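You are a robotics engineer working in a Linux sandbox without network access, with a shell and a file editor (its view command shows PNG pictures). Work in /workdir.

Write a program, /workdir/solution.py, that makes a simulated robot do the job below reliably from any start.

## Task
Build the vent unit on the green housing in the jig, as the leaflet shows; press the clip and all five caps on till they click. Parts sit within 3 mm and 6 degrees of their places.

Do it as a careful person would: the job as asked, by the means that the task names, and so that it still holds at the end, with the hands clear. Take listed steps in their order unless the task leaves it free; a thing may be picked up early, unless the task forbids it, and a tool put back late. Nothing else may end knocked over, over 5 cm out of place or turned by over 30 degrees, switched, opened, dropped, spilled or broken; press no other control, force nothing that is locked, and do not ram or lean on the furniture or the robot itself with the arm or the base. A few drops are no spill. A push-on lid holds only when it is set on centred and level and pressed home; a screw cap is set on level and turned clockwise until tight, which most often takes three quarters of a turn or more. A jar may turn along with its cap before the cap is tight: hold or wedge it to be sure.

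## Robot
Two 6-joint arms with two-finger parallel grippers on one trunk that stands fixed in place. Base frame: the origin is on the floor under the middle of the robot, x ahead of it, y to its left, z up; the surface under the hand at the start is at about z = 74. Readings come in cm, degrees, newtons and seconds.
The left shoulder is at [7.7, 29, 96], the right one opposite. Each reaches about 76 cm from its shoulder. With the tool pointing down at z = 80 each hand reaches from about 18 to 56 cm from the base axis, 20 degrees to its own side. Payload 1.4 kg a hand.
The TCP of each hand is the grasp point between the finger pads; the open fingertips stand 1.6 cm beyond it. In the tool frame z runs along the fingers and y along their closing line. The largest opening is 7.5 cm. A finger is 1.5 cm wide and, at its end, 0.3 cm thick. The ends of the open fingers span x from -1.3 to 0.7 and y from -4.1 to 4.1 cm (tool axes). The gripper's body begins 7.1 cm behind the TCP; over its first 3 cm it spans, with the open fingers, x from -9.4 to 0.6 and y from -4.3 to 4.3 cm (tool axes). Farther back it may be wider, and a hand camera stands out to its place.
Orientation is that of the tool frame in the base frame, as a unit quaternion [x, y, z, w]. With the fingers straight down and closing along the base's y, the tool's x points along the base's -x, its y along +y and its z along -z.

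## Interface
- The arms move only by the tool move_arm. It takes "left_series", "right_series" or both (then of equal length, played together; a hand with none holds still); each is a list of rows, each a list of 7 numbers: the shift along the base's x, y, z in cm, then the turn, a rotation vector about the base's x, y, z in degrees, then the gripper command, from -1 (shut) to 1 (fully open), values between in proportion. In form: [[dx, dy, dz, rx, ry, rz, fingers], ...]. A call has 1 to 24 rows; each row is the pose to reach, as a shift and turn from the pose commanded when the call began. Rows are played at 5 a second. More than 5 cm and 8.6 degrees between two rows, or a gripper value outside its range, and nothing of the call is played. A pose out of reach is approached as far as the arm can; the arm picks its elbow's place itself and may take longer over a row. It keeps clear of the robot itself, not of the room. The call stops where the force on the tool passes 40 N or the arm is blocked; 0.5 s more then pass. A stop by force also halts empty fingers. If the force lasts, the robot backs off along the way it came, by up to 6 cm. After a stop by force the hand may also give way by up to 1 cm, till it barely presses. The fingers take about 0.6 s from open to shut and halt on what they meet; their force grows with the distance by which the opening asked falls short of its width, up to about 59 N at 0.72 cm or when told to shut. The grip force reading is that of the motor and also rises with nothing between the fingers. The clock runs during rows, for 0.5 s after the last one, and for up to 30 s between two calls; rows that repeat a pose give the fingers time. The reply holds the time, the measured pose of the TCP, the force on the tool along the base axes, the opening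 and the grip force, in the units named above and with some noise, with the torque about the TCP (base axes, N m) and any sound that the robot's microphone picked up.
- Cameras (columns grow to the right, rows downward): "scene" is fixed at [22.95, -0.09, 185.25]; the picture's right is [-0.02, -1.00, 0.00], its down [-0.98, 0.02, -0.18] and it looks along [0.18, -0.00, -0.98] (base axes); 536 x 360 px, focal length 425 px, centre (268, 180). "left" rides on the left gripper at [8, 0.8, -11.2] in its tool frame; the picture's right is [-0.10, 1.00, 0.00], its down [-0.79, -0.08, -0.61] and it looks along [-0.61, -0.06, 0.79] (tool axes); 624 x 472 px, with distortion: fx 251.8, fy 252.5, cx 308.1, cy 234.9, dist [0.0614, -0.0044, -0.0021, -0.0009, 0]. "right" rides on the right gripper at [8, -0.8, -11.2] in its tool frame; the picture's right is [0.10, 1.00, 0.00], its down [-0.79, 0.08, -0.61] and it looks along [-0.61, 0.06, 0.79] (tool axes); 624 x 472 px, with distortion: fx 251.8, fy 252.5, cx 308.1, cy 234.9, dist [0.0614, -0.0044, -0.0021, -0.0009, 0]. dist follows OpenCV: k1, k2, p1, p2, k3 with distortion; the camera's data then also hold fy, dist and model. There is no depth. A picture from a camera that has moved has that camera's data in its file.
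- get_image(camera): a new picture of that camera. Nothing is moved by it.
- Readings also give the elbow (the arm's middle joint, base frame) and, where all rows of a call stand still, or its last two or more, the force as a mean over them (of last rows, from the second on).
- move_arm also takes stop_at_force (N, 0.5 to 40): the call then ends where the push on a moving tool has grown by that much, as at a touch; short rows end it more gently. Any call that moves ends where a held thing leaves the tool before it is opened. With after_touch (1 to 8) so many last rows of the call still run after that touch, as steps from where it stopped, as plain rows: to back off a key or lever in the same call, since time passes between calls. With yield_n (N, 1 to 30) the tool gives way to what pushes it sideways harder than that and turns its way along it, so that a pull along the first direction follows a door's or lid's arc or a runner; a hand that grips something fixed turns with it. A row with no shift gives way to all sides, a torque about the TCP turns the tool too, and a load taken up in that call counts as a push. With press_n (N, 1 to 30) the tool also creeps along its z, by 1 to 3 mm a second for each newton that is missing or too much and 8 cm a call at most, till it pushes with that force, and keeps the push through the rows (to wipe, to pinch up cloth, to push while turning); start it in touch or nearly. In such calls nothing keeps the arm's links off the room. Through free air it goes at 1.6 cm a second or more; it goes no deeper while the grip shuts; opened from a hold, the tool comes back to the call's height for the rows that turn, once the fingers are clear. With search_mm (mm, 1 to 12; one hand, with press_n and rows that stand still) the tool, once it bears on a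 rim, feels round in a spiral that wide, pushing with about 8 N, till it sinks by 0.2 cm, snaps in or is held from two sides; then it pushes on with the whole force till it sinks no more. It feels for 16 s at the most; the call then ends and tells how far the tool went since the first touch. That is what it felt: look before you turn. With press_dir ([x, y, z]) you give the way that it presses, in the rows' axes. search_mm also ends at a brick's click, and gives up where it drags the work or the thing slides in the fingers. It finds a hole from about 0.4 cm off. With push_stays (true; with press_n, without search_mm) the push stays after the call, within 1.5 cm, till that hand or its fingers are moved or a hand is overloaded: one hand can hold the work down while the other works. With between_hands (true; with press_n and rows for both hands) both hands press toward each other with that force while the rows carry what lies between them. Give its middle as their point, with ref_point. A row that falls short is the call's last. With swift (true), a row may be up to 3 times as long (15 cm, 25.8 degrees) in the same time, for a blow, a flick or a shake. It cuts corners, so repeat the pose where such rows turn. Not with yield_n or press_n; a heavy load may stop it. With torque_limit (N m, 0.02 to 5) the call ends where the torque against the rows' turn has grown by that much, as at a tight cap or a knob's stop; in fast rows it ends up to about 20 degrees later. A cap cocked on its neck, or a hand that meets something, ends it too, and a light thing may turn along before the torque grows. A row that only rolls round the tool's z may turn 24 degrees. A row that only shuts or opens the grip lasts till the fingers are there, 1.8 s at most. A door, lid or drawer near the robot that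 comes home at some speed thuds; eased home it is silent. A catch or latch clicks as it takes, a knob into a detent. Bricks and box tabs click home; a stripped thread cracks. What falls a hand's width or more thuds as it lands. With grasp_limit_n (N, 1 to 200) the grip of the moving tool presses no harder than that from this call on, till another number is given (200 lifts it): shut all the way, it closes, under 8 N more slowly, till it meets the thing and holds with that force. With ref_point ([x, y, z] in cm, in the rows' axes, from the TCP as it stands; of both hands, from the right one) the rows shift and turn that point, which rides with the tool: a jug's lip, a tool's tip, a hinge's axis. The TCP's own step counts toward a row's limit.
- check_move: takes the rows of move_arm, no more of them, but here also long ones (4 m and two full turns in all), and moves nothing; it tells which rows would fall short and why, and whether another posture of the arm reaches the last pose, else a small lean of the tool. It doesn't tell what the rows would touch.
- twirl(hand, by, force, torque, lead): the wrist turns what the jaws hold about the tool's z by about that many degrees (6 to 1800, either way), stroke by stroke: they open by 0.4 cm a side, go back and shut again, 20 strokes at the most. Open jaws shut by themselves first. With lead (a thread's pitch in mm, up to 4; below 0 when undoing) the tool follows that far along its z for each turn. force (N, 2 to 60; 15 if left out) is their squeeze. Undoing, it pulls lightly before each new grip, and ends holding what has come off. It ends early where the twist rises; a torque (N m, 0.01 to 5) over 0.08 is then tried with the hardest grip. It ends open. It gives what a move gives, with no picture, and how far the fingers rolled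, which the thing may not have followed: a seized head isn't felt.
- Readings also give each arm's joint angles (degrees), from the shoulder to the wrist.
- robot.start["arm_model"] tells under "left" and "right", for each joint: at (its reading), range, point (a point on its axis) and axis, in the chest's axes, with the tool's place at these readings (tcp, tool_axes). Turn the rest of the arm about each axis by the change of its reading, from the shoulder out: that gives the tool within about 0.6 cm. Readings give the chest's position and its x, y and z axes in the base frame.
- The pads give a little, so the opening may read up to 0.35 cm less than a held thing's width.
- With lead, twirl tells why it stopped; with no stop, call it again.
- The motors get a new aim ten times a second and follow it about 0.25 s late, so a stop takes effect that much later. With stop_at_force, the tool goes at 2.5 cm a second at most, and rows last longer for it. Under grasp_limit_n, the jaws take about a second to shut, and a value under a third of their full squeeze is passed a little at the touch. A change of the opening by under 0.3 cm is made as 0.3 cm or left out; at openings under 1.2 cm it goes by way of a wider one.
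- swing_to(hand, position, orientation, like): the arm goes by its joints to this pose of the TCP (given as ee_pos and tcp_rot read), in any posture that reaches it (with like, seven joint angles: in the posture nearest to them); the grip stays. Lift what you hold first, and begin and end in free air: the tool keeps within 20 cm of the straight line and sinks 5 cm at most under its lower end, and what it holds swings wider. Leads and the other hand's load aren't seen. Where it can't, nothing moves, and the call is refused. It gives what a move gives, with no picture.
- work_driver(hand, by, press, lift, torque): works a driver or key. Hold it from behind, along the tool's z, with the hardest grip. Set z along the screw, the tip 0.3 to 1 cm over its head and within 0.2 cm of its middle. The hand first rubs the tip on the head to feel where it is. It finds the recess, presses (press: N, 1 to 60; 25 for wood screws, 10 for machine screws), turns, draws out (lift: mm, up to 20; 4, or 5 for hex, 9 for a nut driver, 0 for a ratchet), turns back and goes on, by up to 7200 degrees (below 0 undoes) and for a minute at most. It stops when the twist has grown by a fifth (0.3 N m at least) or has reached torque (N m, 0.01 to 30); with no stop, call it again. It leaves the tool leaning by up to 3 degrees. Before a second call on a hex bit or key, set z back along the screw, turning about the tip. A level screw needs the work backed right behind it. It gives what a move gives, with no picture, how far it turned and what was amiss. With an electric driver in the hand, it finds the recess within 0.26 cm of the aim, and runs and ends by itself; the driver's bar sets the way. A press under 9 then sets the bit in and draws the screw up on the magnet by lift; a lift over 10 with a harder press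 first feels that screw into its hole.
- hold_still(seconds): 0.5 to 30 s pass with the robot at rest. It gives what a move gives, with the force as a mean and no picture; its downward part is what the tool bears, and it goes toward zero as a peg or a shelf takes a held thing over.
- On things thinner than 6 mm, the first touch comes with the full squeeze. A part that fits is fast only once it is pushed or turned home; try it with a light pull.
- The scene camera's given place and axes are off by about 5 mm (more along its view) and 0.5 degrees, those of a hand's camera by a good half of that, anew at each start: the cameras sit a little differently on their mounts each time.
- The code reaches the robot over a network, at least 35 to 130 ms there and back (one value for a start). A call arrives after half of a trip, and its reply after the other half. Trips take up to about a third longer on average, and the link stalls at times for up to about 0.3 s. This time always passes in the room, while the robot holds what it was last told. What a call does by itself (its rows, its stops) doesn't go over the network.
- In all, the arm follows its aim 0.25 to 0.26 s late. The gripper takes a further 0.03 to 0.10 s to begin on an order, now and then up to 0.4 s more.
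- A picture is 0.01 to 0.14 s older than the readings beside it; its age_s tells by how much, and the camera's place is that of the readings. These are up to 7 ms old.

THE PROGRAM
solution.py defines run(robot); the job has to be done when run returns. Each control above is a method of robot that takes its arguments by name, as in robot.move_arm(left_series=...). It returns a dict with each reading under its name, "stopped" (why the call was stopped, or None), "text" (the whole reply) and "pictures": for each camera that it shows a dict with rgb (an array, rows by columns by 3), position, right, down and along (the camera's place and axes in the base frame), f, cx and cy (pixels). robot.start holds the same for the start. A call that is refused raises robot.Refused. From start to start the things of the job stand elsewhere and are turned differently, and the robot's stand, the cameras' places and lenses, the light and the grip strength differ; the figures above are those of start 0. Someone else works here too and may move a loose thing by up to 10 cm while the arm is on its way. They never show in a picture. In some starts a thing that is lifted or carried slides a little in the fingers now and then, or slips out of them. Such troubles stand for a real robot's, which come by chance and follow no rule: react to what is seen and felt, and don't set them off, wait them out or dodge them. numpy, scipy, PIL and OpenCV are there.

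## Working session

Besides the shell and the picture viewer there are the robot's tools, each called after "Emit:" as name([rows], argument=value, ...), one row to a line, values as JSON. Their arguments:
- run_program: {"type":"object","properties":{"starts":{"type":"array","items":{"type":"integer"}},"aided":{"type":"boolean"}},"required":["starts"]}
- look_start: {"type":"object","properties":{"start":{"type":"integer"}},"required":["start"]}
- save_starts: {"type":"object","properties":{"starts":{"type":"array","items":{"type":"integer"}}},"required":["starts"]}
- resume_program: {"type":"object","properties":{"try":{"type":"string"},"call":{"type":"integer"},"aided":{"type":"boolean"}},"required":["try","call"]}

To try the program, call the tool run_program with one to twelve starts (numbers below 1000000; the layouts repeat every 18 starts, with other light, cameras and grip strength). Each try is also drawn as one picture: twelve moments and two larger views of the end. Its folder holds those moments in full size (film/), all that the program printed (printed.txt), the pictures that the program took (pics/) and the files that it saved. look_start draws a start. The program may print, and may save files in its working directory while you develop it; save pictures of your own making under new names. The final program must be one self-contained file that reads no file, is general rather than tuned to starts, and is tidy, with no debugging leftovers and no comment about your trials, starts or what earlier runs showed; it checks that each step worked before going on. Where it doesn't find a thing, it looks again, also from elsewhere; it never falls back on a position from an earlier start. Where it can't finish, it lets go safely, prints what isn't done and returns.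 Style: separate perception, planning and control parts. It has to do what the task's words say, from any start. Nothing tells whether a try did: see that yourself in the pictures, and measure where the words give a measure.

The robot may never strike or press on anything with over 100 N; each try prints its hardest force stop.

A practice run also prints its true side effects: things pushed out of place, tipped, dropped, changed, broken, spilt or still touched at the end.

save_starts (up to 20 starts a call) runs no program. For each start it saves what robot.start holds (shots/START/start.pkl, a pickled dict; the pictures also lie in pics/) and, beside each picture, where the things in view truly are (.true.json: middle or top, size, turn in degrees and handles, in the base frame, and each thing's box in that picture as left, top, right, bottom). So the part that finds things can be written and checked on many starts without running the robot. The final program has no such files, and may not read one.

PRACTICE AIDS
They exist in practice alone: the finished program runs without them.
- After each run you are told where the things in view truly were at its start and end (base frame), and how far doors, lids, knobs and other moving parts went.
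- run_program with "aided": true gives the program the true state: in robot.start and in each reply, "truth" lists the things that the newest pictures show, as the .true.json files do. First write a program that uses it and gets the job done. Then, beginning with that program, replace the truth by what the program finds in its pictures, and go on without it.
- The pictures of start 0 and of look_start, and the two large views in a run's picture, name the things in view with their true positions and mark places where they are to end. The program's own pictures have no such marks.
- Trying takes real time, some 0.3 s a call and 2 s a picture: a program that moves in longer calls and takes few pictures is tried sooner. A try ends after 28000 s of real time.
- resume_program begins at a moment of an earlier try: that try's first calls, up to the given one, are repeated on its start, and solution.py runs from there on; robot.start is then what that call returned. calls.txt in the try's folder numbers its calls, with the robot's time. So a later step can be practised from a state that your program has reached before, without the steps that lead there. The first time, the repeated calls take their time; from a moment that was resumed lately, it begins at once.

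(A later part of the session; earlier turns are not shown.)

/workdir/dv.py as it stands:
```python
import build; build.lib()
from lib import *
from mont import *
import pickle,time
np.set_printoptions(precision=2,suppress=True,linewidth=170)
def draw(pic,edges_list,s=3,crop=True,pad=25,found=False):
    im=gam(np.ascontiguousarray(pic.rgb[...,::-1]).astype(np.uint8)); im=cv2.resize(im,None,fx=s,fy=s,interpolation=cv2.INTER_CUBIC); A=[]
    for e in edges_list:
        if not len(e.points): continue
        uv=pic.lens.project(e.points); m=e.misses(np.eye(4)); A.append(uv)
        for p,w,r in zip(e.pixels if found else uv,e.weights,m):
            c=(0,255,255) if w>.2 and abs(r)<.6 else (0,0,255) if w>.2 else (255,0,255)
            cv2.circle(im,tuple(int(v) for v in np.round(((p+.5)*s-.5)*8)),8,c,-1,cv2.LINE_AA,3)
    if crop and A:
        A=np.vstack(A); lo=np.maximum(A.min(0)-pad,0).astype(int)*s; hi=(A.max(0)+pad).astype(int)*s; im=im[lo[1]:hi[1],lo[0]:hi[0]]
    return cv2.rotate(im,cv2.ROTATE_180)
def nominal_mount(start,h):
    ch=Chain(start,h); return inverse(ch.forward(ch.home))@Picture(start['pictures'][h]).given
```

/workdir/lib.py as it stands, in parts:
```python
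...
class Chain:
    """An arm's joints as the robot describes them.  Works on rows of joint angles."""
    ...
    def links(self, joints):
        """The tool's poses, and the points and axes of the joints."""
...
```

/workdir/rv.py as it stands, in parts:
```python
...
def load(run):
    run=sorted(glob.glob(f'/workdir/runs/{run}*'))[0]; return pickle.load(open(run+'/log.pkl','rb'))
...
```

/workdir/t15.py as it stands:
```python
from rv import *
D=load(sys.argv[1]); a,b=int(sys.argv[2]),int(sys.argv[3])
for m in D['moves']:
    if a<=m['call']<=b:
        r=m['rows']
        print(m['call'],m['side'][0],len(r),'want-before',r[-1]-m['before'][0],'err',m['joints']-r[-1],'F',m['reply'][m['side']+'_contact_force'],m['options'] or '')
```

```bash
cd /workdir; cut -c1-170 runs/019*/notes.txt | grep -v "measure\|  gate"; ls runs/019*/ runs/019*/film
```

```text
[c258 p0 t0] === seat 5
[c258 p0 t0] filter cost 2.1 [ 9.23 28.53] -> [0.   6.3  1.18]
[c266 p2 t356]   take left lean 7 err [ 0.04 -0.04  0.  ] [-0.1   0.01 -0.2 ] open 0.40
[c268 p3 t360]   load 0.85 66 [ 0.05 -0.    0.1   0.23 -0.25  0.2 ] moved [0.06 0.01 0.1 ] anchor True [ 0.06 -0.11 -0.08]
[c274 p4 t365]   load 0.85 66 [ 0.04  0.    0.11  0.2  -0.22  0.28] moved [-0.01  0.    0.01] anchor True [-0.06 -0.06 -0.08]
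[c287 p4 t377]   down [-0.02 -0.01  1.04  0.06 -0.05  0.24] 0.31
[c288 p5 t377]   load 0.81 45 [ 0.02 -0.01  0.15  0.03  0.   -0.06] moved [-0.04 -0.01  0.03] anchor True [0.07 0.02 0.11]
[c288 p5 t377]   seated: in-hand error [ 0.01 -0.01  0.  ] camera at [-9.56  0.82 13.8 ]
[c292 p6 t382]   fitted 0.85 [ 0.    0.01  0.05 -0.36  0.26  0.06]
[c292 p6 t382] === seat 6
[c292 p6 t382] filter cost 3.2 [ 9.2  33.03] -> [-6.3   0.    1.18]
[c298 p8 t392]   take left lean 7 err [-0.09  0.11  0.02] [-0.12  0.07  0.22] open 0.38
[c300 p9 t397]   load 0.99 61 [ 0.04 -0.   -0.08  0.03 -0.38  0.4 ] moved [ 0.   -0.06 -0.08] anchor True [0.09 0.15 0.  ]
[c306 p10 t402]   load 0.97 59 [ 0.04 -0.01 -0.07  0.1  -0.36  0.33] moved [0.   0.01 0.01] anchor True [-0.07 -0.02 -0.07]
[c319 p10 t414]   down [-0.04  0.06  1.02  0.16 -0.57  0.27] 0.30
[c320 p11 t414]   load 0.77 35 [-0.01 -0.01 -0.05 -0.08 -0.36  0.07] moved [-0.01  0.04  0.02] anchor True [0.04 0.03 0.1 ]
[c320 p11 t414]   seated: in-hand error [-0.    0.13 -0.03] camera at [ 0.65  9.66 14.27]
[c324 p12 t419]   fitted 0.85 [ 0.01 -0.   -0.05 -0.22  0.32  0.2 ]
[c324 p12 t419] === seat 7
[c324 p12 t419] rubber damper cost 4.2 [-12.69 -18.56] -> [ 5.6  -5.6   3.61]
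[c334 p13 t433]   table True 0.40
[c337 p14 t437]   take left lean 0 err [-0.05 -0.07  0.01] [-0.05 -0.01  0.14] open 1.66
[c339 p15 t442]   load 0.98 57 [ 0.03 -0.   -0.1  -0.02 -1.77 -0.  ] moved [ 0.04  0.03 -0.1 ] anchor True [-0.12  0.08 -0.03]
[c346 p16 t449]   load 0.91 60 [ 0.03 -0.   -0.1  -0.05 -1.53 -0.01] moved [ 0. -0. -0.] anchor True [-0.01  0.   -0.06]
[c355 p16 t457]   down [ 0.03  0.05  5.66 -0.16 -0.11 -0.03] 0.30
[c356 p16 t462]   stir [-0.08  0.08  5.06 -0.11 -0.21 -0.05]
[c362 p16 t468]   down [ 0.03 -0.03  3.49 -0.11 -0.22 -0.04] 0.52
[c363 p17 t468]   load 0.59 46 [ 0.01  0.   -0.05 -0.12 -1.11 -0.01] moved [-0.02 -0.02  0.06] anchor True [0.03 0.01 0.15]
[c363 p17 t468]   seated: in-hand error [ 0.04 -0.03  0.09] camera at [-6.41 -4.26 13.81]
[c367 p18 t473]   fitted 0.92 [ 0.04 -0.05  0.13  0.36 -0.33 -0.  ]
[c367 p18 t473] === seat 8
[c367 p18 t473] rubber damper cost 4.3 [-15.57 -30.51] -> [5.6  5.6  4.11]
[c377 p19 t490]   table True 0.64
[c380 p20 t494]   take left lean 7 err [-0.09  0.07 -0.18] [ 0.11 -0.13  0.17] open 1.63
[c382 p21 t499]   load 0.89 60 [ 0.02  0.   -0.28  0.02  0.19 -0.  ] moved [ 0.01 -0.01 -0.28] anchor True [-0.08  0.05  0.01]
[c388 p22 t504]   load 0.98 56 [ 0.03  0.01 -0.28 -0.03  0.86  0.  ] moved [0.   0.01 0.  ] anchor True [-0.09 -0.06 -0.1 ]
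[c396 p22 t511]   down [ 0.15 -0.08  5.91  0.45  0.09  0.18] 0.30
[c397 p22 t517]   stir [ 0.17 -0.08  5.94 -0.26 -0.79  0.11]
[c398 p22 t517]   down [ 0.18 -0.08  5.93 -0.25 -0.77  0.12] 0.30
[c399 p22 t523]   stir [ 0.17 -0.13  5.93 -0.52 -0.78  0.11]
[c400 p22 t524]   down [ 0.18 -0.07  5.88 -0.53 -0.75  0.23] 0.30
[c401 p23 t524]   load 0.91 58 [ 0.02 -0.01 -0.27 -0.07  1.    0.01] moved [-0.02 -0.    0.01] anchor True [ 0.09 -0.01  0.16]
[c401 p23 t524]   touch error -0.06
[c407 p24 t530]   load 0.98 57 [ 0.04  0.   -0.04  0.02 -0.42  0.01] moved [ 0.03 -0.03 -0.04] anchor True [-0.01  0.01 -0.06]
[c418 p24 t539]   down [ 0.06  0.02  4.07 -0.68 -0.35 -0.19] 0.31
[c419 p25 t539]   load 0.91 45 [ 0.02 -0.01 -0.    0.03  0.9  -0.01] moved [-0.04  0.03  0.04] anchor True [ 0.    0.02 -0.04]
[c419 p25 t539]   seated: in-hand error [ 0.02  0.06 -0.05] camera at [-5.61  8.14 12.42]
[c423 p26 t544]   fitted 0.84 [ 0.02  0.02  0.04 -1.   -0.75 -0.  ]
[c423 p26 t544] === seat 9
[c423 p26 t544] rubber damper cost 4.6 [ -1.01 -32.97] -> [-5.6  -5.6   3.61]
[c434 p27 t561]   table True 0.11
[c437 p28 t566]   take right lean 14 err [ 0.07  0.04 -0.07] [ 0.07  0.07 -0.05] open 1.66
[c439 p29 t570]   load 0.77 55 [ 0.06 -0.01 -0.03  0.08  1.81  0.01] moved [-0.01  0.04 -0.03] anchor True [0.02 0.1  0.02]
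[c446 p30 t577]   load 0.90 55 [ 0.06 -0.02 -0.04 -0.06  1.81  0.03] moved [ 0.01  0.01 -0.  ] anchor True [ 0.04 -0.06  0.01]
[c455 p30 t585]   down [ 0.04 -0.06  5.94  0.09 -0.31 -0.06] 0.30
[c456 p30 t590]   stir [-0.04 -0.19  4.96 -0.54  0.23 -0.1 ]
[c462 p30 t596]   down [ 0.03 -0.09  3.69  0.09 -0.24 -0.1 ] 0.39
[c463 p31 t596]   load 0.68 46 [ 0.01 -0.01  0.05  0.02  0.17  0.02] moved [ 0.01 -0.03  0.08] anchor True [ 0.03 -0.06  0.08]
[c463 p31 t596]   seated: in-hand error [ 0.07 -0.18  0.25] camera at [  4.64 -10.01  10.83]
[c467 p32 t601]   fitted 0.91 [ 0.01  0.01  0.02 -0.64 -0.46  0.  ]
[c467 p32 t601] === seat 10
[c467 p32 t601] rubber damper cost 6.6 [ -3.13 -44.13] -> [-5.6   5.6   4.11]
[c477 p33 t617]   table True 0.41
[c481 p34 t622]   take right lean 32 err [-0.1  -0.1   0.04] [ 0.03 -0.04  0.03] open 1.62
[c484 p35 t629]   load 0.58 55 [ 0.02  0.   -0.    0.01 -0.97  0.  ] moved [ 0.02  0.03 -0.  ] anchor True [ 0.   -0.12 -0.03]
[c490 p36 t635]   load 0.59 59 [ 0.04 -0.01 -0.04 -0.22  1.44  0.  ] moved [-0.   -0.02 -0.04] anchor True [ 0.13 -0.01  0.04]
[c497 p36 t642]   down [ 0.08  0.05  6.18 -1.47  1.23 -0.19] 0.30
[c498 p36 t647]   stir [ 0.31  0.26  6.21  0.9  -0.62 -0.2 ]
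[c499 p36 t648]   down [ 0.31  0.26  6.17  0.87 -0.61 -0.2 ] 0.30
[c500 p36 t653]   stir [ 0.35  0.23  6.16  0.83 -0.59 -0.25]
[c501 p36 t654]   down [ 0.28  0.29  6.17  0.85 -0.63 -0.25] 0.30
[c502 p37 t654]   load 0.59 58 [ 0.03 -0.01 -0.02 -0.06  0.19 -0.01] moved [0.   0.01 0.02] anchor False [0. 0. 0.]
[c502 p37 t654]   touch error -0.19
[c508 p38 t660]   load 0.93 61 [ 0.02 -0.01 -0.01 -0.39 -0.02 -0.07] moved [ 0.02  0.   -0.01] anchor False [0. 0. 0.]
[c521 p38 t671]   down [ 0.01  0.1   3.98 -0.12 -0.53  0.06] 0.45
[c522 p39 t671]   load 0.77 45 [-0.   -0.02 -0.   -0.19  0.32 -0.15] moved [-0.01 -0.02  0.01] anchor False [0. 0. 0.]
[c522 p39 t671]   seated: in-hand error [ 0.    0.08 -0.12] camera at [ -8.02 -11.02   7.4 ]
[c526 p40 t676]   fitted 0.76 [ 0.01 -0.01 -0.04 -0.08 -0.19  0.  ]
[c526 p40 t676] === seat 11
[c526 p40 t676] cover cost 1.5 [-7.68 28.35] -> [0.   0.   4.81]
[c535 p42 t692]   take left lean 0 err [-0.02 -0.05 -0.05] [-0.1 -0.1 -0.2] open 2.48
[c537 p43 t696]   load 0.97 230 [ 0.07 -0.    0.08  0.33 -0.38 -0.01] moved [ 0.07 -0.02  0.08] anchor True [ 0.06 -0.04 -0.02]
[c543 p44 t701]   load 0.97 225 [ 0.07 -0.01  0.07  0.32 -0.36 -0.02] moved [-0. -0. -0.] anchor True [-0.03 -0.06  0.03]
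[c553 p44 t710]   down [-0.02 -0.03  4.8  -0.   -0.32 -0.28] 0.30
[c554 p45 t710]   load 0.93 197 [ 0.06 -0.    0.08  0.15 -0.21 -0.24] moved [-0.01  0.    0.01] anchor True [0.   0.09 0.09]
[c554 p45 t710]   seated: in-hand error [-0.03  0.06  0.08] camera at [-7.48  3.77 13.59]
[c558 p46 t715]   fitted 0.98 [-0.01  0.05  0.08 -0.36 -0.05 -0.43]
[c558 p46 t715] === seat 12
[c558 p46 t715] corner cap cost 2.2 [-12.61 -13.06] -> [ 5.6  -5.6   5.07]
[c568 p47 t728]   table True 0.30
[c573 p48 t734]   take left lean 7 err [-0.1   0.08  0.  ] [-0.04 -0.04  0.19] open 1.46
[c575 p49 t738]   load 0.89 29 [-0.01 -0.02 -0.14 -0.02 -0.31 -0.03] moved [-0.01 -0.02 -0.13] anchor True [-0.02 -0.07 -0.09]
[c581 p50 t743]   load 0.98 31 [-0.01 -0.01 -0.13 -0.   -0.33 -0.02] moved [0. 0. 0.] anchor True [ 0.05  0.04 -0.01]
[c590 p50 t751]   down [ 0.16 -0.02  5.15 -0.18 -0.7  -0.01] 0.35
[c591 p50 t754]     reply move_arm heard: snap
[c592 p50 t755]   press True [ 0.21 -0.02  5.12 -0.42 -1.17  0.12] 1.48
[c593 p51 t755]   load 0.90 31 [-0.01 -0.01 -0.12 -0.   -0.1  -0.02] moved [-0.    0.    0.02] anchor False [0. 0. 0.]
[c593 p51 t755]   seated: in-hand error [ 0.21 -0.01  0.07] camera at [-7.92  5.47 12.68]
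[c597 p52 t759]   fitted 0.90 [ 0.06  0.01  0.17 -0.39  0.01 -0.  ]
[c597 p52 t759] === seat 13
[c597 p52 t759] corner cap cost 2.2 [ 11.88 -37.21] -> [-12. -15.   0.]
[c608 p53 t778]   table True 0.29
[c615 p54 t785]   take right lean 14 err [ 0.09 -0.01  0.03] [-0.06 -0.05 -0.19] open 1.46
[c627 p54 t802] corner cap cost 2.0 [-11.94 -14.93] -> [5.6  5.6  5.07]
[c638 p55 t821]   table True 0.31
[c644 p56 t827]   take left lean 0 err [ 0.04 -0.02  0.01] [ 0.14 -0.14  0.18] open 1.46
[c646 p57 t831]   load 0.78 31 [ 0.02 -0.01 -0.01 -0.04 -0.58  0.02] moved [ 0.02 -0.02 -0.01] anchor True [-0.02  0.03 -0.14]
[c652 p58 t837]   load 0.80 33 [ 0.01 -0.   -0.01 -0.01 -0.49  0.01] moved [-0.    0.01 -0.  ] anchor True [ 0.02 -0.02  0.03]
[c661 p58 t844]   down [ 0.17 -0.06  5.77 -0.14 -0.43 -0.04] 0.30
[c662 p58 t850]   stir [-0.01  0.01  5.24  0.05 -0.28 -0.05]
[c665 p58 t852]   down [ 0.11  0.02  5.09 -0.03 -0.52 -0.02] 0.30
[c666 p58 t856]     reply move_arm heard: snap
[c667 p58 t856]   press True [ 0.1   0.05  5.11 -0.07 -0.67  0.01] 1.46
[c668 p59 t856]   load 0.80 34 [ 0.02 -0.01  0.02 -0.03 -0.38  0.01] moved [-0.   -0.01  0.03] anchor True [ 0.01 -0.04 -0.07]
[c668 p59 t856]   seated: in-hand error [0.11 0.01 0.  ] camera at [-7.72  2.21 13.56]
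[c672 p60 t861]   fitted 0.91 [ 0.06  0.    0.07 -0.99 -0.37  0.  ]
[c672 p60 t861] === seat 14
[c672 p60 t861] corner cap cost 2.8 [  6.49 -44.45] -> [-5.6  -5.6   5.07]
[c683 p61 t878]   table True 0.39
[c686 p62 t882]   take right lean 14 err [-0.05  0.02 -0.1 ] [-0.12 -0.02 -0.07] open 1.49
[c688 p63 t887]   load 0.57 31 [ 0.01 -0.01  0.01 -0.04 -0.27 -0.02] moved [0.01 0.   0.01] anchor True [ 0.01  0.04 -0.03]
[c695 p64 t894]   load 0.60 32 [ 0.01  0.   -0.01  0.04  0.13  0.01] moved [-0.02  0.   -0.02] anchor True [ 0.08 -0.06 -0.05]
[c703 p64 t901]   down [ 0.04 -0.01  5.84 -0.31  0.07  0.06] 0.30
[c704 p64 t906]   stir [ 0.01 -0.06  5.32 -0.18 -0.11 -0.05]
[c707 p64 t909]   down [-0.03 -0.    5.24 -0.11 -0.18  0.04] 0.30
[c708 p64 t912]     reply move_arm heard: snap
[c709 p64 t913]   press True [ 0.04 -0.06  5.21  0.44 -0.65 -0.24] 1.49
[c710 p65 t913]   load 0.60 33 [ 0.02  0.01 -0.01  0.09 -0.28  0.01] moved [0.   0.02 0.  ] anchor True [-0.05  0.02  0.03]
[c710 p65 t913]   seated: in-hand error [-0.   -0.02  0.17] camera at [-4.67 -9.84 11.15]
[c714 p66 t918]   fitted 0.81 [ 0.01  0.04  0.1  -0.39 -0.71 -0.  ]
[c714 p66 t918] === seat 15
[c714 p66 t918] corner cap cost 5.9 [ 13.86 -50.96] -> [-5.6   5.6   5.07]
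[c724 p67 t932]   table True 0.48
[c730 p68 t938]   take right lean 32 err [0.09 0.06 0.03] [ 0.08  0.06 -0.01] open 1.48
[c732 p69 t943]   load 0.77 39 [ 0.02 -0.02  0.02 -0.17 -0.09  0.04] moved [0.03 0.01 0.02] anchor True [ 0.02 -0.1   0.04]
[c738 p70 t949]   load 0.79 39 [ 0.02 -0.02  0.02 -0.19 -0.12  0.04] moved [0. 0. 0.] anchor True [ 0.08  0.05 -0.05]
[c744 p70 t954]   down [ 0.06  0.25  6.13  0.83 -0.14  0.08] 0.30
[c745 p70 t959]   stir [ 0.34  0.37  6.15  1.34 -0.58  0.05]
[c746 p70 t960]   down [ 0.3   0.43  6.11  1.4  -0.61  0.09] 0.30
[c748 p70 t964]   press False [ 1.58  3.29  3.1   7.51 -3.82  0.4 ] 1.48
[c749 p70 t969]   stir [ 0.76  2.04  4.22  4.69 -2.22  0.42]
[c750 p70 t970]   down [ 0.76  2.04  4.22  4.69 -2.22  0.42] 0.30
[c752 p70 t974]   press False [ 1.54  4.77  1.74 10.09 -4.97  1.15] 1.48
[c753 p71 t974]   load -0.00 5 [ 0.02 -0.02  0.02 -0.19 -0.12  0.04] moved [0. 0. 0.] anchor True [-0.08 -0.11  0.1 ]
[c753 p71 t974]   touch error 4.16
[c758 p72 t981]   load 0.83 31 [ 0.31 -0.02 -0.15 -0.08  1.65  0.04] moved [ 0.12  0.22 -0.17] anchor True [-0.08 -0.05  0.09]
[c767 p72 t989]   down [ 0.05  0.02  5.35 -1.15  1.26 -0.27] 0.42
[c768 p72 t992]     reply move_arm heard: snap
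[c769 p72 t992]   press True [-0.1   0.1   5.29 -0.79  1.24 -0.16] 1.48
[c770 p73 t992]   load 0.56 39 [ 0.25 -0.03 -0.08 -0.38  3.78  0.11] moved [-0.04 -0.09  0.08] anchor True [ 0.21 -0.01 -0.15]
[c770 p73 t992]   seated: in-hand error [0.07 0.   0.15] camera at [ -5.81 -12.04   7.63]
[c774 p74 t997]   fitted 0.59 [ 0.02 -0.01  0.21 -0.32 -0.03 -0.  ]
[c774 p74 t997] === seat 16
[c774 p74 t997] dust cap cost 2.5 [ -6.71 -27.78] -> [0.  0.  5.7]
[c784 p75 t1016]   table True 0.52
[c789 p76 t1022]   take left lean 14 err [ 0.11 -0.    0.06] [ 0.1  -0.04  0.09] open 3.26
[c791 p77 t1026]   load 0.86 73 [ 0.06 -0.01 -0.08 -0.39 -0.01  0.02] moved [ 0.05 -0.03 -0.08] anchor True [-0.01 -0.1  -0.  ]
[c797 p78 t1031]   load 0.83 77 [ 0.06 -0.01 -0.09 -0.41 -0.55  0.01] moved [ 0.01 -0.   -0.01] anchor True [-0.    0.    0.02]
[c805 p78 t1038]     reply move_arm heard: snap
[c805 p78 t1038]   down [ 0.05 -0.1   5.8  -0.37 -0.76 -0.05] 0.30
[c806 p79 t1038]   load 0.76 77 [ 0.06 -0.01 -0.09 -0.42  0.06  0.02] moved [-0.01  0.    0.  ] anchor True [0.04 0.08 0.06]
[c806 p79 t1038]   seated: in-hand error [ 0.08 -0.02  0.16] camera at [-9.93  4.34 11.53]
[c810 p80 t1043]   fitted 0.95 [ 0.09  0.    0.15 -0.06  0.78 -0.  ]
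[c811 p80 t1047] cpu 34
runs/019_start2/:
calls.txt
film
film.png
log.pkl
notes.txt
pics
printed.txt
solution.py

runs/019_start2/film:
00_345s.png
01_387s.png
02_429s.png
03_480s.png
04_532s.png
05_591s.png
06_622s.png
07_692s.png
08_769s.png
09_856s.png
10_949s.png
11_1047s.png
```

View /workdir/runs/019_start2/film.png

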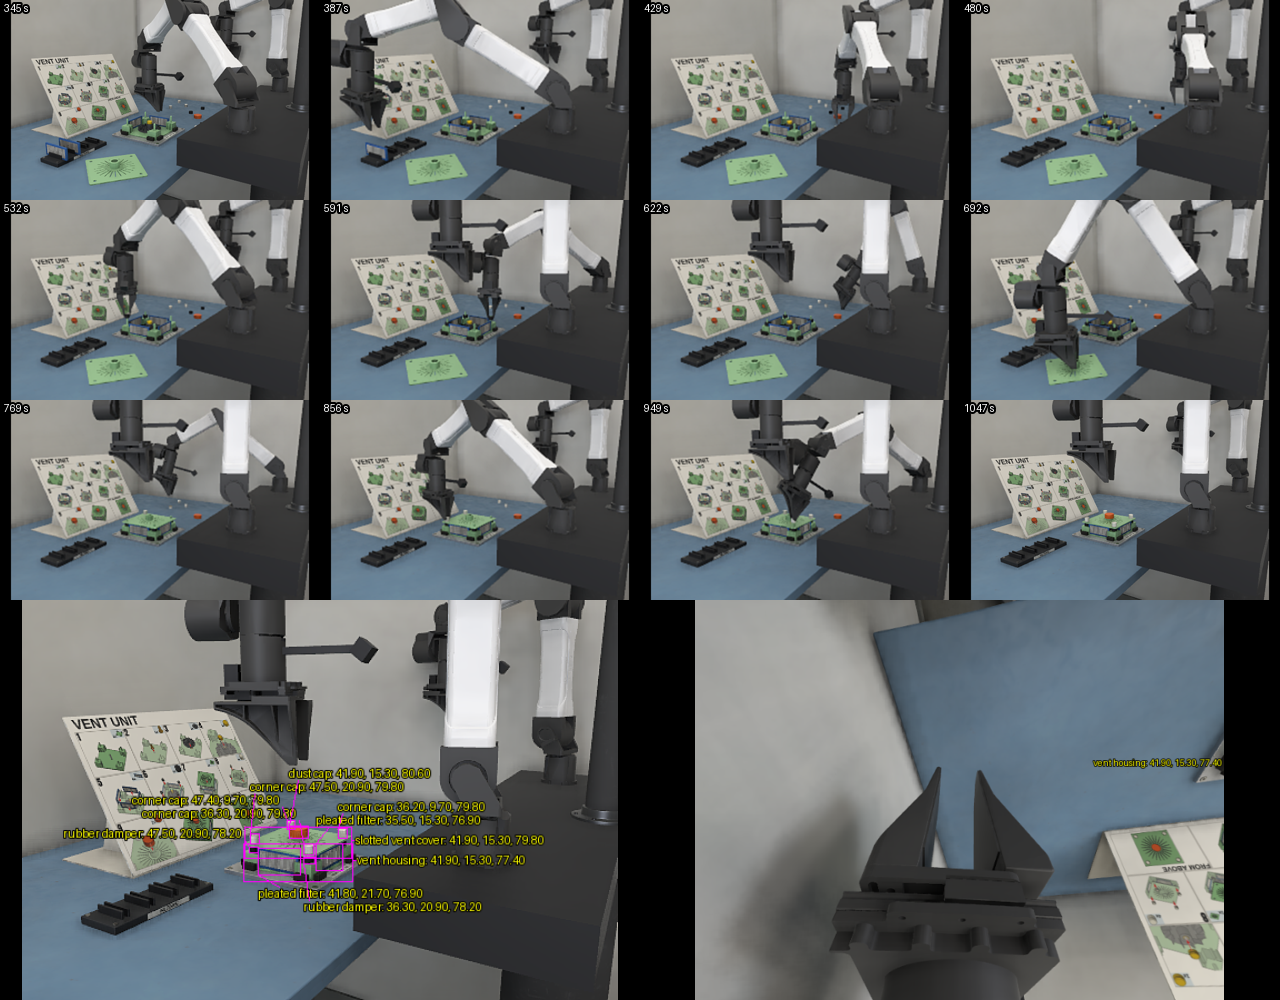

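```bash
cd /workdir && grep -h "gate" runs/019*/notes.txt | cut -c1-90; head -c 1500 x_fric2.py; cat > t25.py <<'EOF'
from rv import *
X=[];Y=[]
for run in sys.argv[1:]:
    D=load(run); ch={s:Chain(D['start'],s) for s in('left','right')}
    for m in D['moves']:
        if m['options'] or m['reply']['stopped'] or len(m['rows'])>3: continue
        c=ch[m['side']]; T,p,a=(r[0] for r in c.links(m['joints'])); J=np.hstack([np.cross(a,T[:3,3]-p)/100,a])
        w=np.r_[m['reply'][m['side']+'_contact_force'],m['reply'][m['side']+'_moment']]
        X.append(m['rows'][-1]-m['joints']); Y.append(-J@w)
X=np.array(X);Y=np.array(Y);print(len(X))
for j in range(6):
    A=np.c_[X[:,j],np.ones(len(X))]; k=np.linalg.lstsq(A,Y[:,j],rcond=None)[0]; print(j,'Nm/deg',k.round(3).tolist(),'Nm/rad %.1f'%np.degrees(k[0]),'res %.2f'%np.std(A@k-Y[:,j]),'sd x %.2f'%X[:,j].std())
EOF
python3 t25.py 015 016; python3 t25.py 017 019; python3 t25.py 014
```

```text
[c278 p4 t369]   gate True [ 0.   -0.05  3.77  0.06 -0.12  0.03]
[c310 p10 t406]   gate True [-0.03 -0.03  3.83  0.1  -0.5   0.14]
[c351 p16 t454]   gate True [-0.08  0.03  6.21 -0.09  0.01  0.04]
[c392 p22 t508]   gate True [-0.08 -0.03  6.29  0.5   0.38  0.07]
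[c412 p24 t534]   gate True [-0.01  0.02  6.2  -0.64 -0.19 -0.21]
[c452 p30 t582]   gate True [-0.05 -0.01  6.    0.06 -0.29  0.03]
[c495 p36 t640]   gate True [ 0.05  0.04  6.21 -1.58  1.27 -0.14]
[c511 p38 t663]   gate True [ 0.02 -0.02  6.31 -0.17 -0.5   0.01]
[c546 p44 t704]   gate True [ 0.01 -0.05  6.22  0.3  -0.1  -0.28]
[c584 p50 t746]   gate True [ 0.03 -0.01  6.31 -0.02 -0.42 -0.04]
[c657 p58 t841]   gate True [-0.07 -0.01  6.18 -0.05 -0.14 -0.1 ]
[c700 p64 t898]   gate True [ 0.04 -0.01  6.04 -0.29  0.05  0.05]
[c742 p70 t952]   gate True [ 0.05  0.02  6.13  0.39  0.1  -0.03]
[c762 p72 t984]   gate True [-0.    0.03  6.26 -1.52  1.45 -0.3 ]
[c799 p78 t1033]   gate True [ 0.01  0.04  7.19 -0.28 -0.69  0.03]
import pickle
def ori(yaw,lean): return Rotation.from_euler('ZY',[yaw,-lean],degrees=True).as_matrix()@np.diag([-1.,1,-1])
def run(robot):
    out=[]
    for h,P,yaw,lean in(('left',[50,15,92],-20,25),('right',[50,-12,92],30,25)):
        ch=Chain(robot.start,h)
        rd=lambda r:pose(r[h+'_ee_pos'],Rotation.from_quat(r[h+'_tcp_rot']).as_matrix())
        st=dict(cmd=rd(robot.start))
        def play(Ts,tag,**kw):
            c=st['cmd']; rows=[[*map(float,T[:3,3]-c[:3,3]),*map(float,turn_of(T[:3,:3]@c[:3,:3].T)),1.] for T in Ts]
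            r=robot.move_arm(**{h+'_series':rows},**kw); st['cmd']=Ts[-1]
            out.append((h,tag,ch.solve(Ts[-1])[0],ch.solve(rd(r))[0],r)); return r
        def goq(q0,q1,tag,n=None):
            n=n or int(np.ceil(np.abs(q1-q0).max()/3)); return play(list(ch.forward(np.linspace(q0,q1,n+1)[1:])),tag)
        def wait(t):
            r=robot.hold_still(seconds=t); out.append((h,'wait%g'%t,ch.solve(st['cmd'])[0],ch.solve(rd(r))[0],r))
        q0=ch.solve(st['cmd'])[0]; q,m=ch.solve(pose(P,ori(yaw,lean))); print(q,m,ch.straight)
        goq(q0,q,'go'); wait(.5); rng=np.random.default_rng(0)
        def pulse(A,tag,n=1):
            m=out[-1][3]; play(list(ch.forward(np.array([m]+[m+A]*n+[m]))),(tag,A,n))
        for j in range(5):
            for a in(.3,.45,.6,.75,.9,1.2):
                for s in(1,-1): pulse(np.eye(6)[j]*a*s*(.7 if j==0 else 1),'one')
        for k in range(30): pulse(rng.uniform(.3,1.1,6)*rng.choice([-1,1],6)*[.7,1,1,1,1,1326
0 Nm/deg [0.272, -0.006] Nm/rad 15.6 res 0.22 sd x 0.11
1 Nm/deg [1.486, -0.348] Nm/rad 85.1 res 0.59 sd x 1.11
2 Nm/deg [1.084, 0.069] Nm/rad 62.1 res 0.55 sd x 0.60
3 Nm/deg [0.115, -0.054] Nm/rad 6.6 res 0.31 sd x 1.52
4 Nm/deg [0.173, 0.017] Nm/rad 9.9 res 0.09 sd x 0.13
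5 Nm/deg [0.042, -0.001] Nm/rad 2.4 res 0.04 sd x 0.18
702
0 Nm/deg [0.269, -0.013] Nm/rad 15.4 res 0.25 sd x 0.11
1 Nm/deg [1.318, -0.097] Nm/rad 75.5 res 0.63 sd x 0.72
2 Nm/deg [0.857, 0.144] Nm/rad 49.1 res 0.59 sd x 0.51
3 Nm/deg [0.106, 0.021] Nm/rad 6.1 res 0.38 sd x 0.98
4 Nm/deg [0.193, 0.014] Nm/rad 11.0 res 0.09 sd x 0.28
5 Nm/deg [0.064, -0.005] Nm/rad 3.7 res 0.04 sd x 0.21Traceback (most recent call last):
  File "/workdir/t25.py", line 4, in <module>
    D=load(run); ch={s:Chain(D['start'],s) for s in('left','right')}
                             ~^^^^^^^^^
TypeError: tuple indices must be integers or slices, not str
```

```bash
cd /workdir && cat >> t25.py <<'EOF'
for j,lim in((0,.3),(1,1),(2,1),(3,1.2),(4,.6),(5,.6)):
    k=np.abs(X[:,j])>lim; print(j,k.sum(),np.percentile(np.degrees(Y[k,j]/X[k,j]),[10,30,50,70,90]) if k.any() else '')
for j in(1,2,3):
    o=np.argsort(-np.abs(X[:,j]))[:10]; print(j,X[o,j],Y[o,j])
EOF
python3 t25.py 015 016 017 019 | tail -12; python3 t15.py 019 738 770
```

```text
3 Nm/deg [0.112, -0.0] Nm/rad 6.4 res 0.36 sd x 1.18
4 Nm/deg [0.192, 0.015] Nm/rad 11.0 res 0.09 sd x 0.25
5 Nm/deg [0.06, -0.004] Nm/rad 3.4 res 0.04 sd x 0.21
0 7 [-14.74   2.18   9.58  25.23  82.27]
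1 244 [ 44.01  65.88  77.29  87.61 112.2 ]
2 97 [23.94 55.11 70.05 83.43 96.94]
3 230 [-6.46  2.56  6.38 10.01 16.07]
4 44 [ 5.5   7.41 12.3  14.85 19.95]
5 15 [ 3.68  7.06  9.48 10.47 10.81]
1 [7.84 7.12 6.35 6.21 6.1  4.81 4.77 4.69 3.52 3.52] [10.75 10.    8.74  8.8   8.24  7.56  6.35  6.26  5.19  4.84]
2 [ 2.57  2.42  2.42 -2.33 -2.31  2.23  2.2   2.06  2.02  1.96] [ 3.97  3.79  2.95 -0.36 -0.23  3.4   3.6   2.04  2.19  2.97]
3 [-10.11  -9.27  -8.12  -8.05  -7.78  -6.44  -6.18  -5.99  -5.1   -5.02] [-1.48 -1.33 -1.45 -0.9  -1.14 -1.25 -0.42 -0.67 -0.65 -0.73]
739 r 1 want-before [ 0.09  0.43  0.68 -0.71  0.06 -0.03] err [-0.1  -0.42  0.48 -0.02 -0.    0.03] F [-0.8, 1.3, -0.3] 
740 r 1 want-before [ 0.14  0.63 -0.87  0.21  0.01 -0.01] err [-0.14 -0.63  0.87 -0.21 -0.01  0.01] F [0.3, 0.8, 0.5] 
741 r 1 want-before [ 0.18  0.83 -1.27  0.4   0.02  0.01] err [-0.19 -0.56  0.79 -0.36 -0.04 -0.  ] F [-1.6, -2.0, -0.1] 
742 r 1 want-before [ 0.23  0.51 -0.69  0.31  0.05  0.02] err [-0.17 -0.51  0.67 -0.32  0.01  0.  ] F [-1.3, -2.1, 0.2] 
743 r 1 want-before [ 0.17  0.69 -0.31 -0.18 -0.01 -0.  ] err [-0.24 -0.69  0.4  -0.16 -0.08  0.  ] F [1.0, 1.1, 0.5] 
744 r 1 want-before [ 0.24  0.87 -0.06 -0.36  0.08 -0.  ] err [-0.06 -0.88  0.18 -0.01 -0.01  0.01] F [0.5, 0.4, 0.5] 
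745 r 24 want-before [ 0.03  0.59 -0.04  0.27  0.33 -0.08] err [-0.18 -0.66  0.39 -1.24 -0.3  -0.08] F [1.3, 1.9, 1.3] 
746 r 1 want-before [ 0.18  0.86 -0.06  0.74  0.3   0.08] err [-0.11 -0.81  0.08 -0.88 -0.29 -0.06] F [-1.3, -1.0, 1.2] 
748 r 12 want-before [ 0.11  0.81 -0.08  0.88  0.29  0.06] err [  0.12   3.3    2.36 -14.29  -0.7    0.16] F [-0.5, 0.1, 6.1] {'press_n': 30, 'press_dir': [0, 0, -1]}
749 r 24 want-before [-0.12 -1.25  0.01  9.84  0.7  -0.16] err [ 0.21 -0.83 -0.22 -4.25 -0.57  0.13] F [0.3, 1.6, 0.2] 
750 r 1 want-before [-0.21  0.79  0.2   4.34  0.57 -0.13] err [ 0.21 -0.79 -0.2  -4.34 -0.57  0.13] F [0.0, 1.1, -0.1] 
752 r 12 want-before [-0.21  0.79  0.2   4.34  0.57 -0.13] err [  0.74   3.73  -0.03 -15.19  -1.01   0.26] F [-3.6, -0.9, 7.5] {'press_n': 30, 'press_dir': [0, 0, -1]}
754 r 14 want-before [-1.05 -7.08 -5.78 24.09  0.3  -0.13] err [ 0.19  0.14  0.16 -0.19 -0.11 -0.07] F [-2.7, -3.9, -1.0] 
755 r 2 want-before [-0.29  0.14  0.36 -0.57  0.14  0.11] err [ 0.09 -0.14 -0.15  0.07 -0.18 -0.15] F [-1.3, -2.4, 1.0] 
756 r 2 want-before [-0.09  0.23  1.   -1.02  0.23  0.22] err [ 0.11 -0.21 -0.35  0.26 -0.26 -0.2 ] F [-0.2, 0.6, 1.4] 
757 r 2 want-before [-0.12  0.33  1.15 -1.19  0.3   0.26] err [ 0.06 -0.37  0.56 -0.39 -0.2  -0.08] F [0.1, 1.2, 0.1] 
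759 r 1 want-before [-0.1   0.33 -0.12  0.03  0.   -0.23] err [ 0.14 -0.32  0.4  -0.24  0.02  0.26] F [0.3, 0.9, -0.3] 
760 r 1 want-before [-0.2   0.37 -0.15 -0.05 -0.22 -0.58] err [ 0.14 -0.35  0.17  0.03  0.02  0.17] F [-0.6, -0.2, 0.5] 
761 r 1 want-before [-0.17  0.41  0.07 -0.32 -0.09 -0.3 ] err [ 0.15 -0.4  -0.05  0.25  0.09  0.29] F [-0.3, -1.0, -0.2] 
762 r 1 want-before [-0.17  0.42  0.36 -0.57 -0.17 -0.42] err [ 0.18 -0.38  0.03  0.14  0.18  0.48] F [0.8, 1.0, -0.2] 
763 r 1 want-before [-0.17  0.58  0.3  -0.63 -0.18 -0.48] err [ 0.1  -0.6   0.42 -0.04  0.15  0.39] F [0.1, 1.1, -0.1] 
764 r 1 want-before [-0.09  0.81 -0.11 -0.47 -0.15 -0.39] err [ 0.12 -0.72  0.39  0.06  0.15  0.4 ] F [-1.1, -0.1, 0.4] 
765 r 1 want-before [-0.12  0.93 -0.09 -0.56 -0.15 -0.4 ] err [ 0.08 -0.62  0.24  0.29  0.13  0.38] F [-1.5, 0.1, 0.6] 
766 r 2 want-before [-0.08  0.99  0.22 -1.09 -0.13 -0.38] err [ 0.11 -1.16  0.47  0.17  0.15  0.42] F [0.0, 0.3, 4.4] 
767 r 2 want-before [-0.11  1.54 -0.05 -0.98 -0.15 -0.41] err [ 0.1  -1.6   0.23  0.67  0.09  0.41] F [0.2, 2.2, 3.8] 
769 r 12 want-before [-0.1   1.6  -0.23 -0.67 -0.09 -0.41] err [ 0.21 -1.96  1.21 -0.27 -0.05  0.52] F [-7.2, -10.4, 22.0] {'press_n': 30, 'press_dir': [0, 0, -1]}
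```

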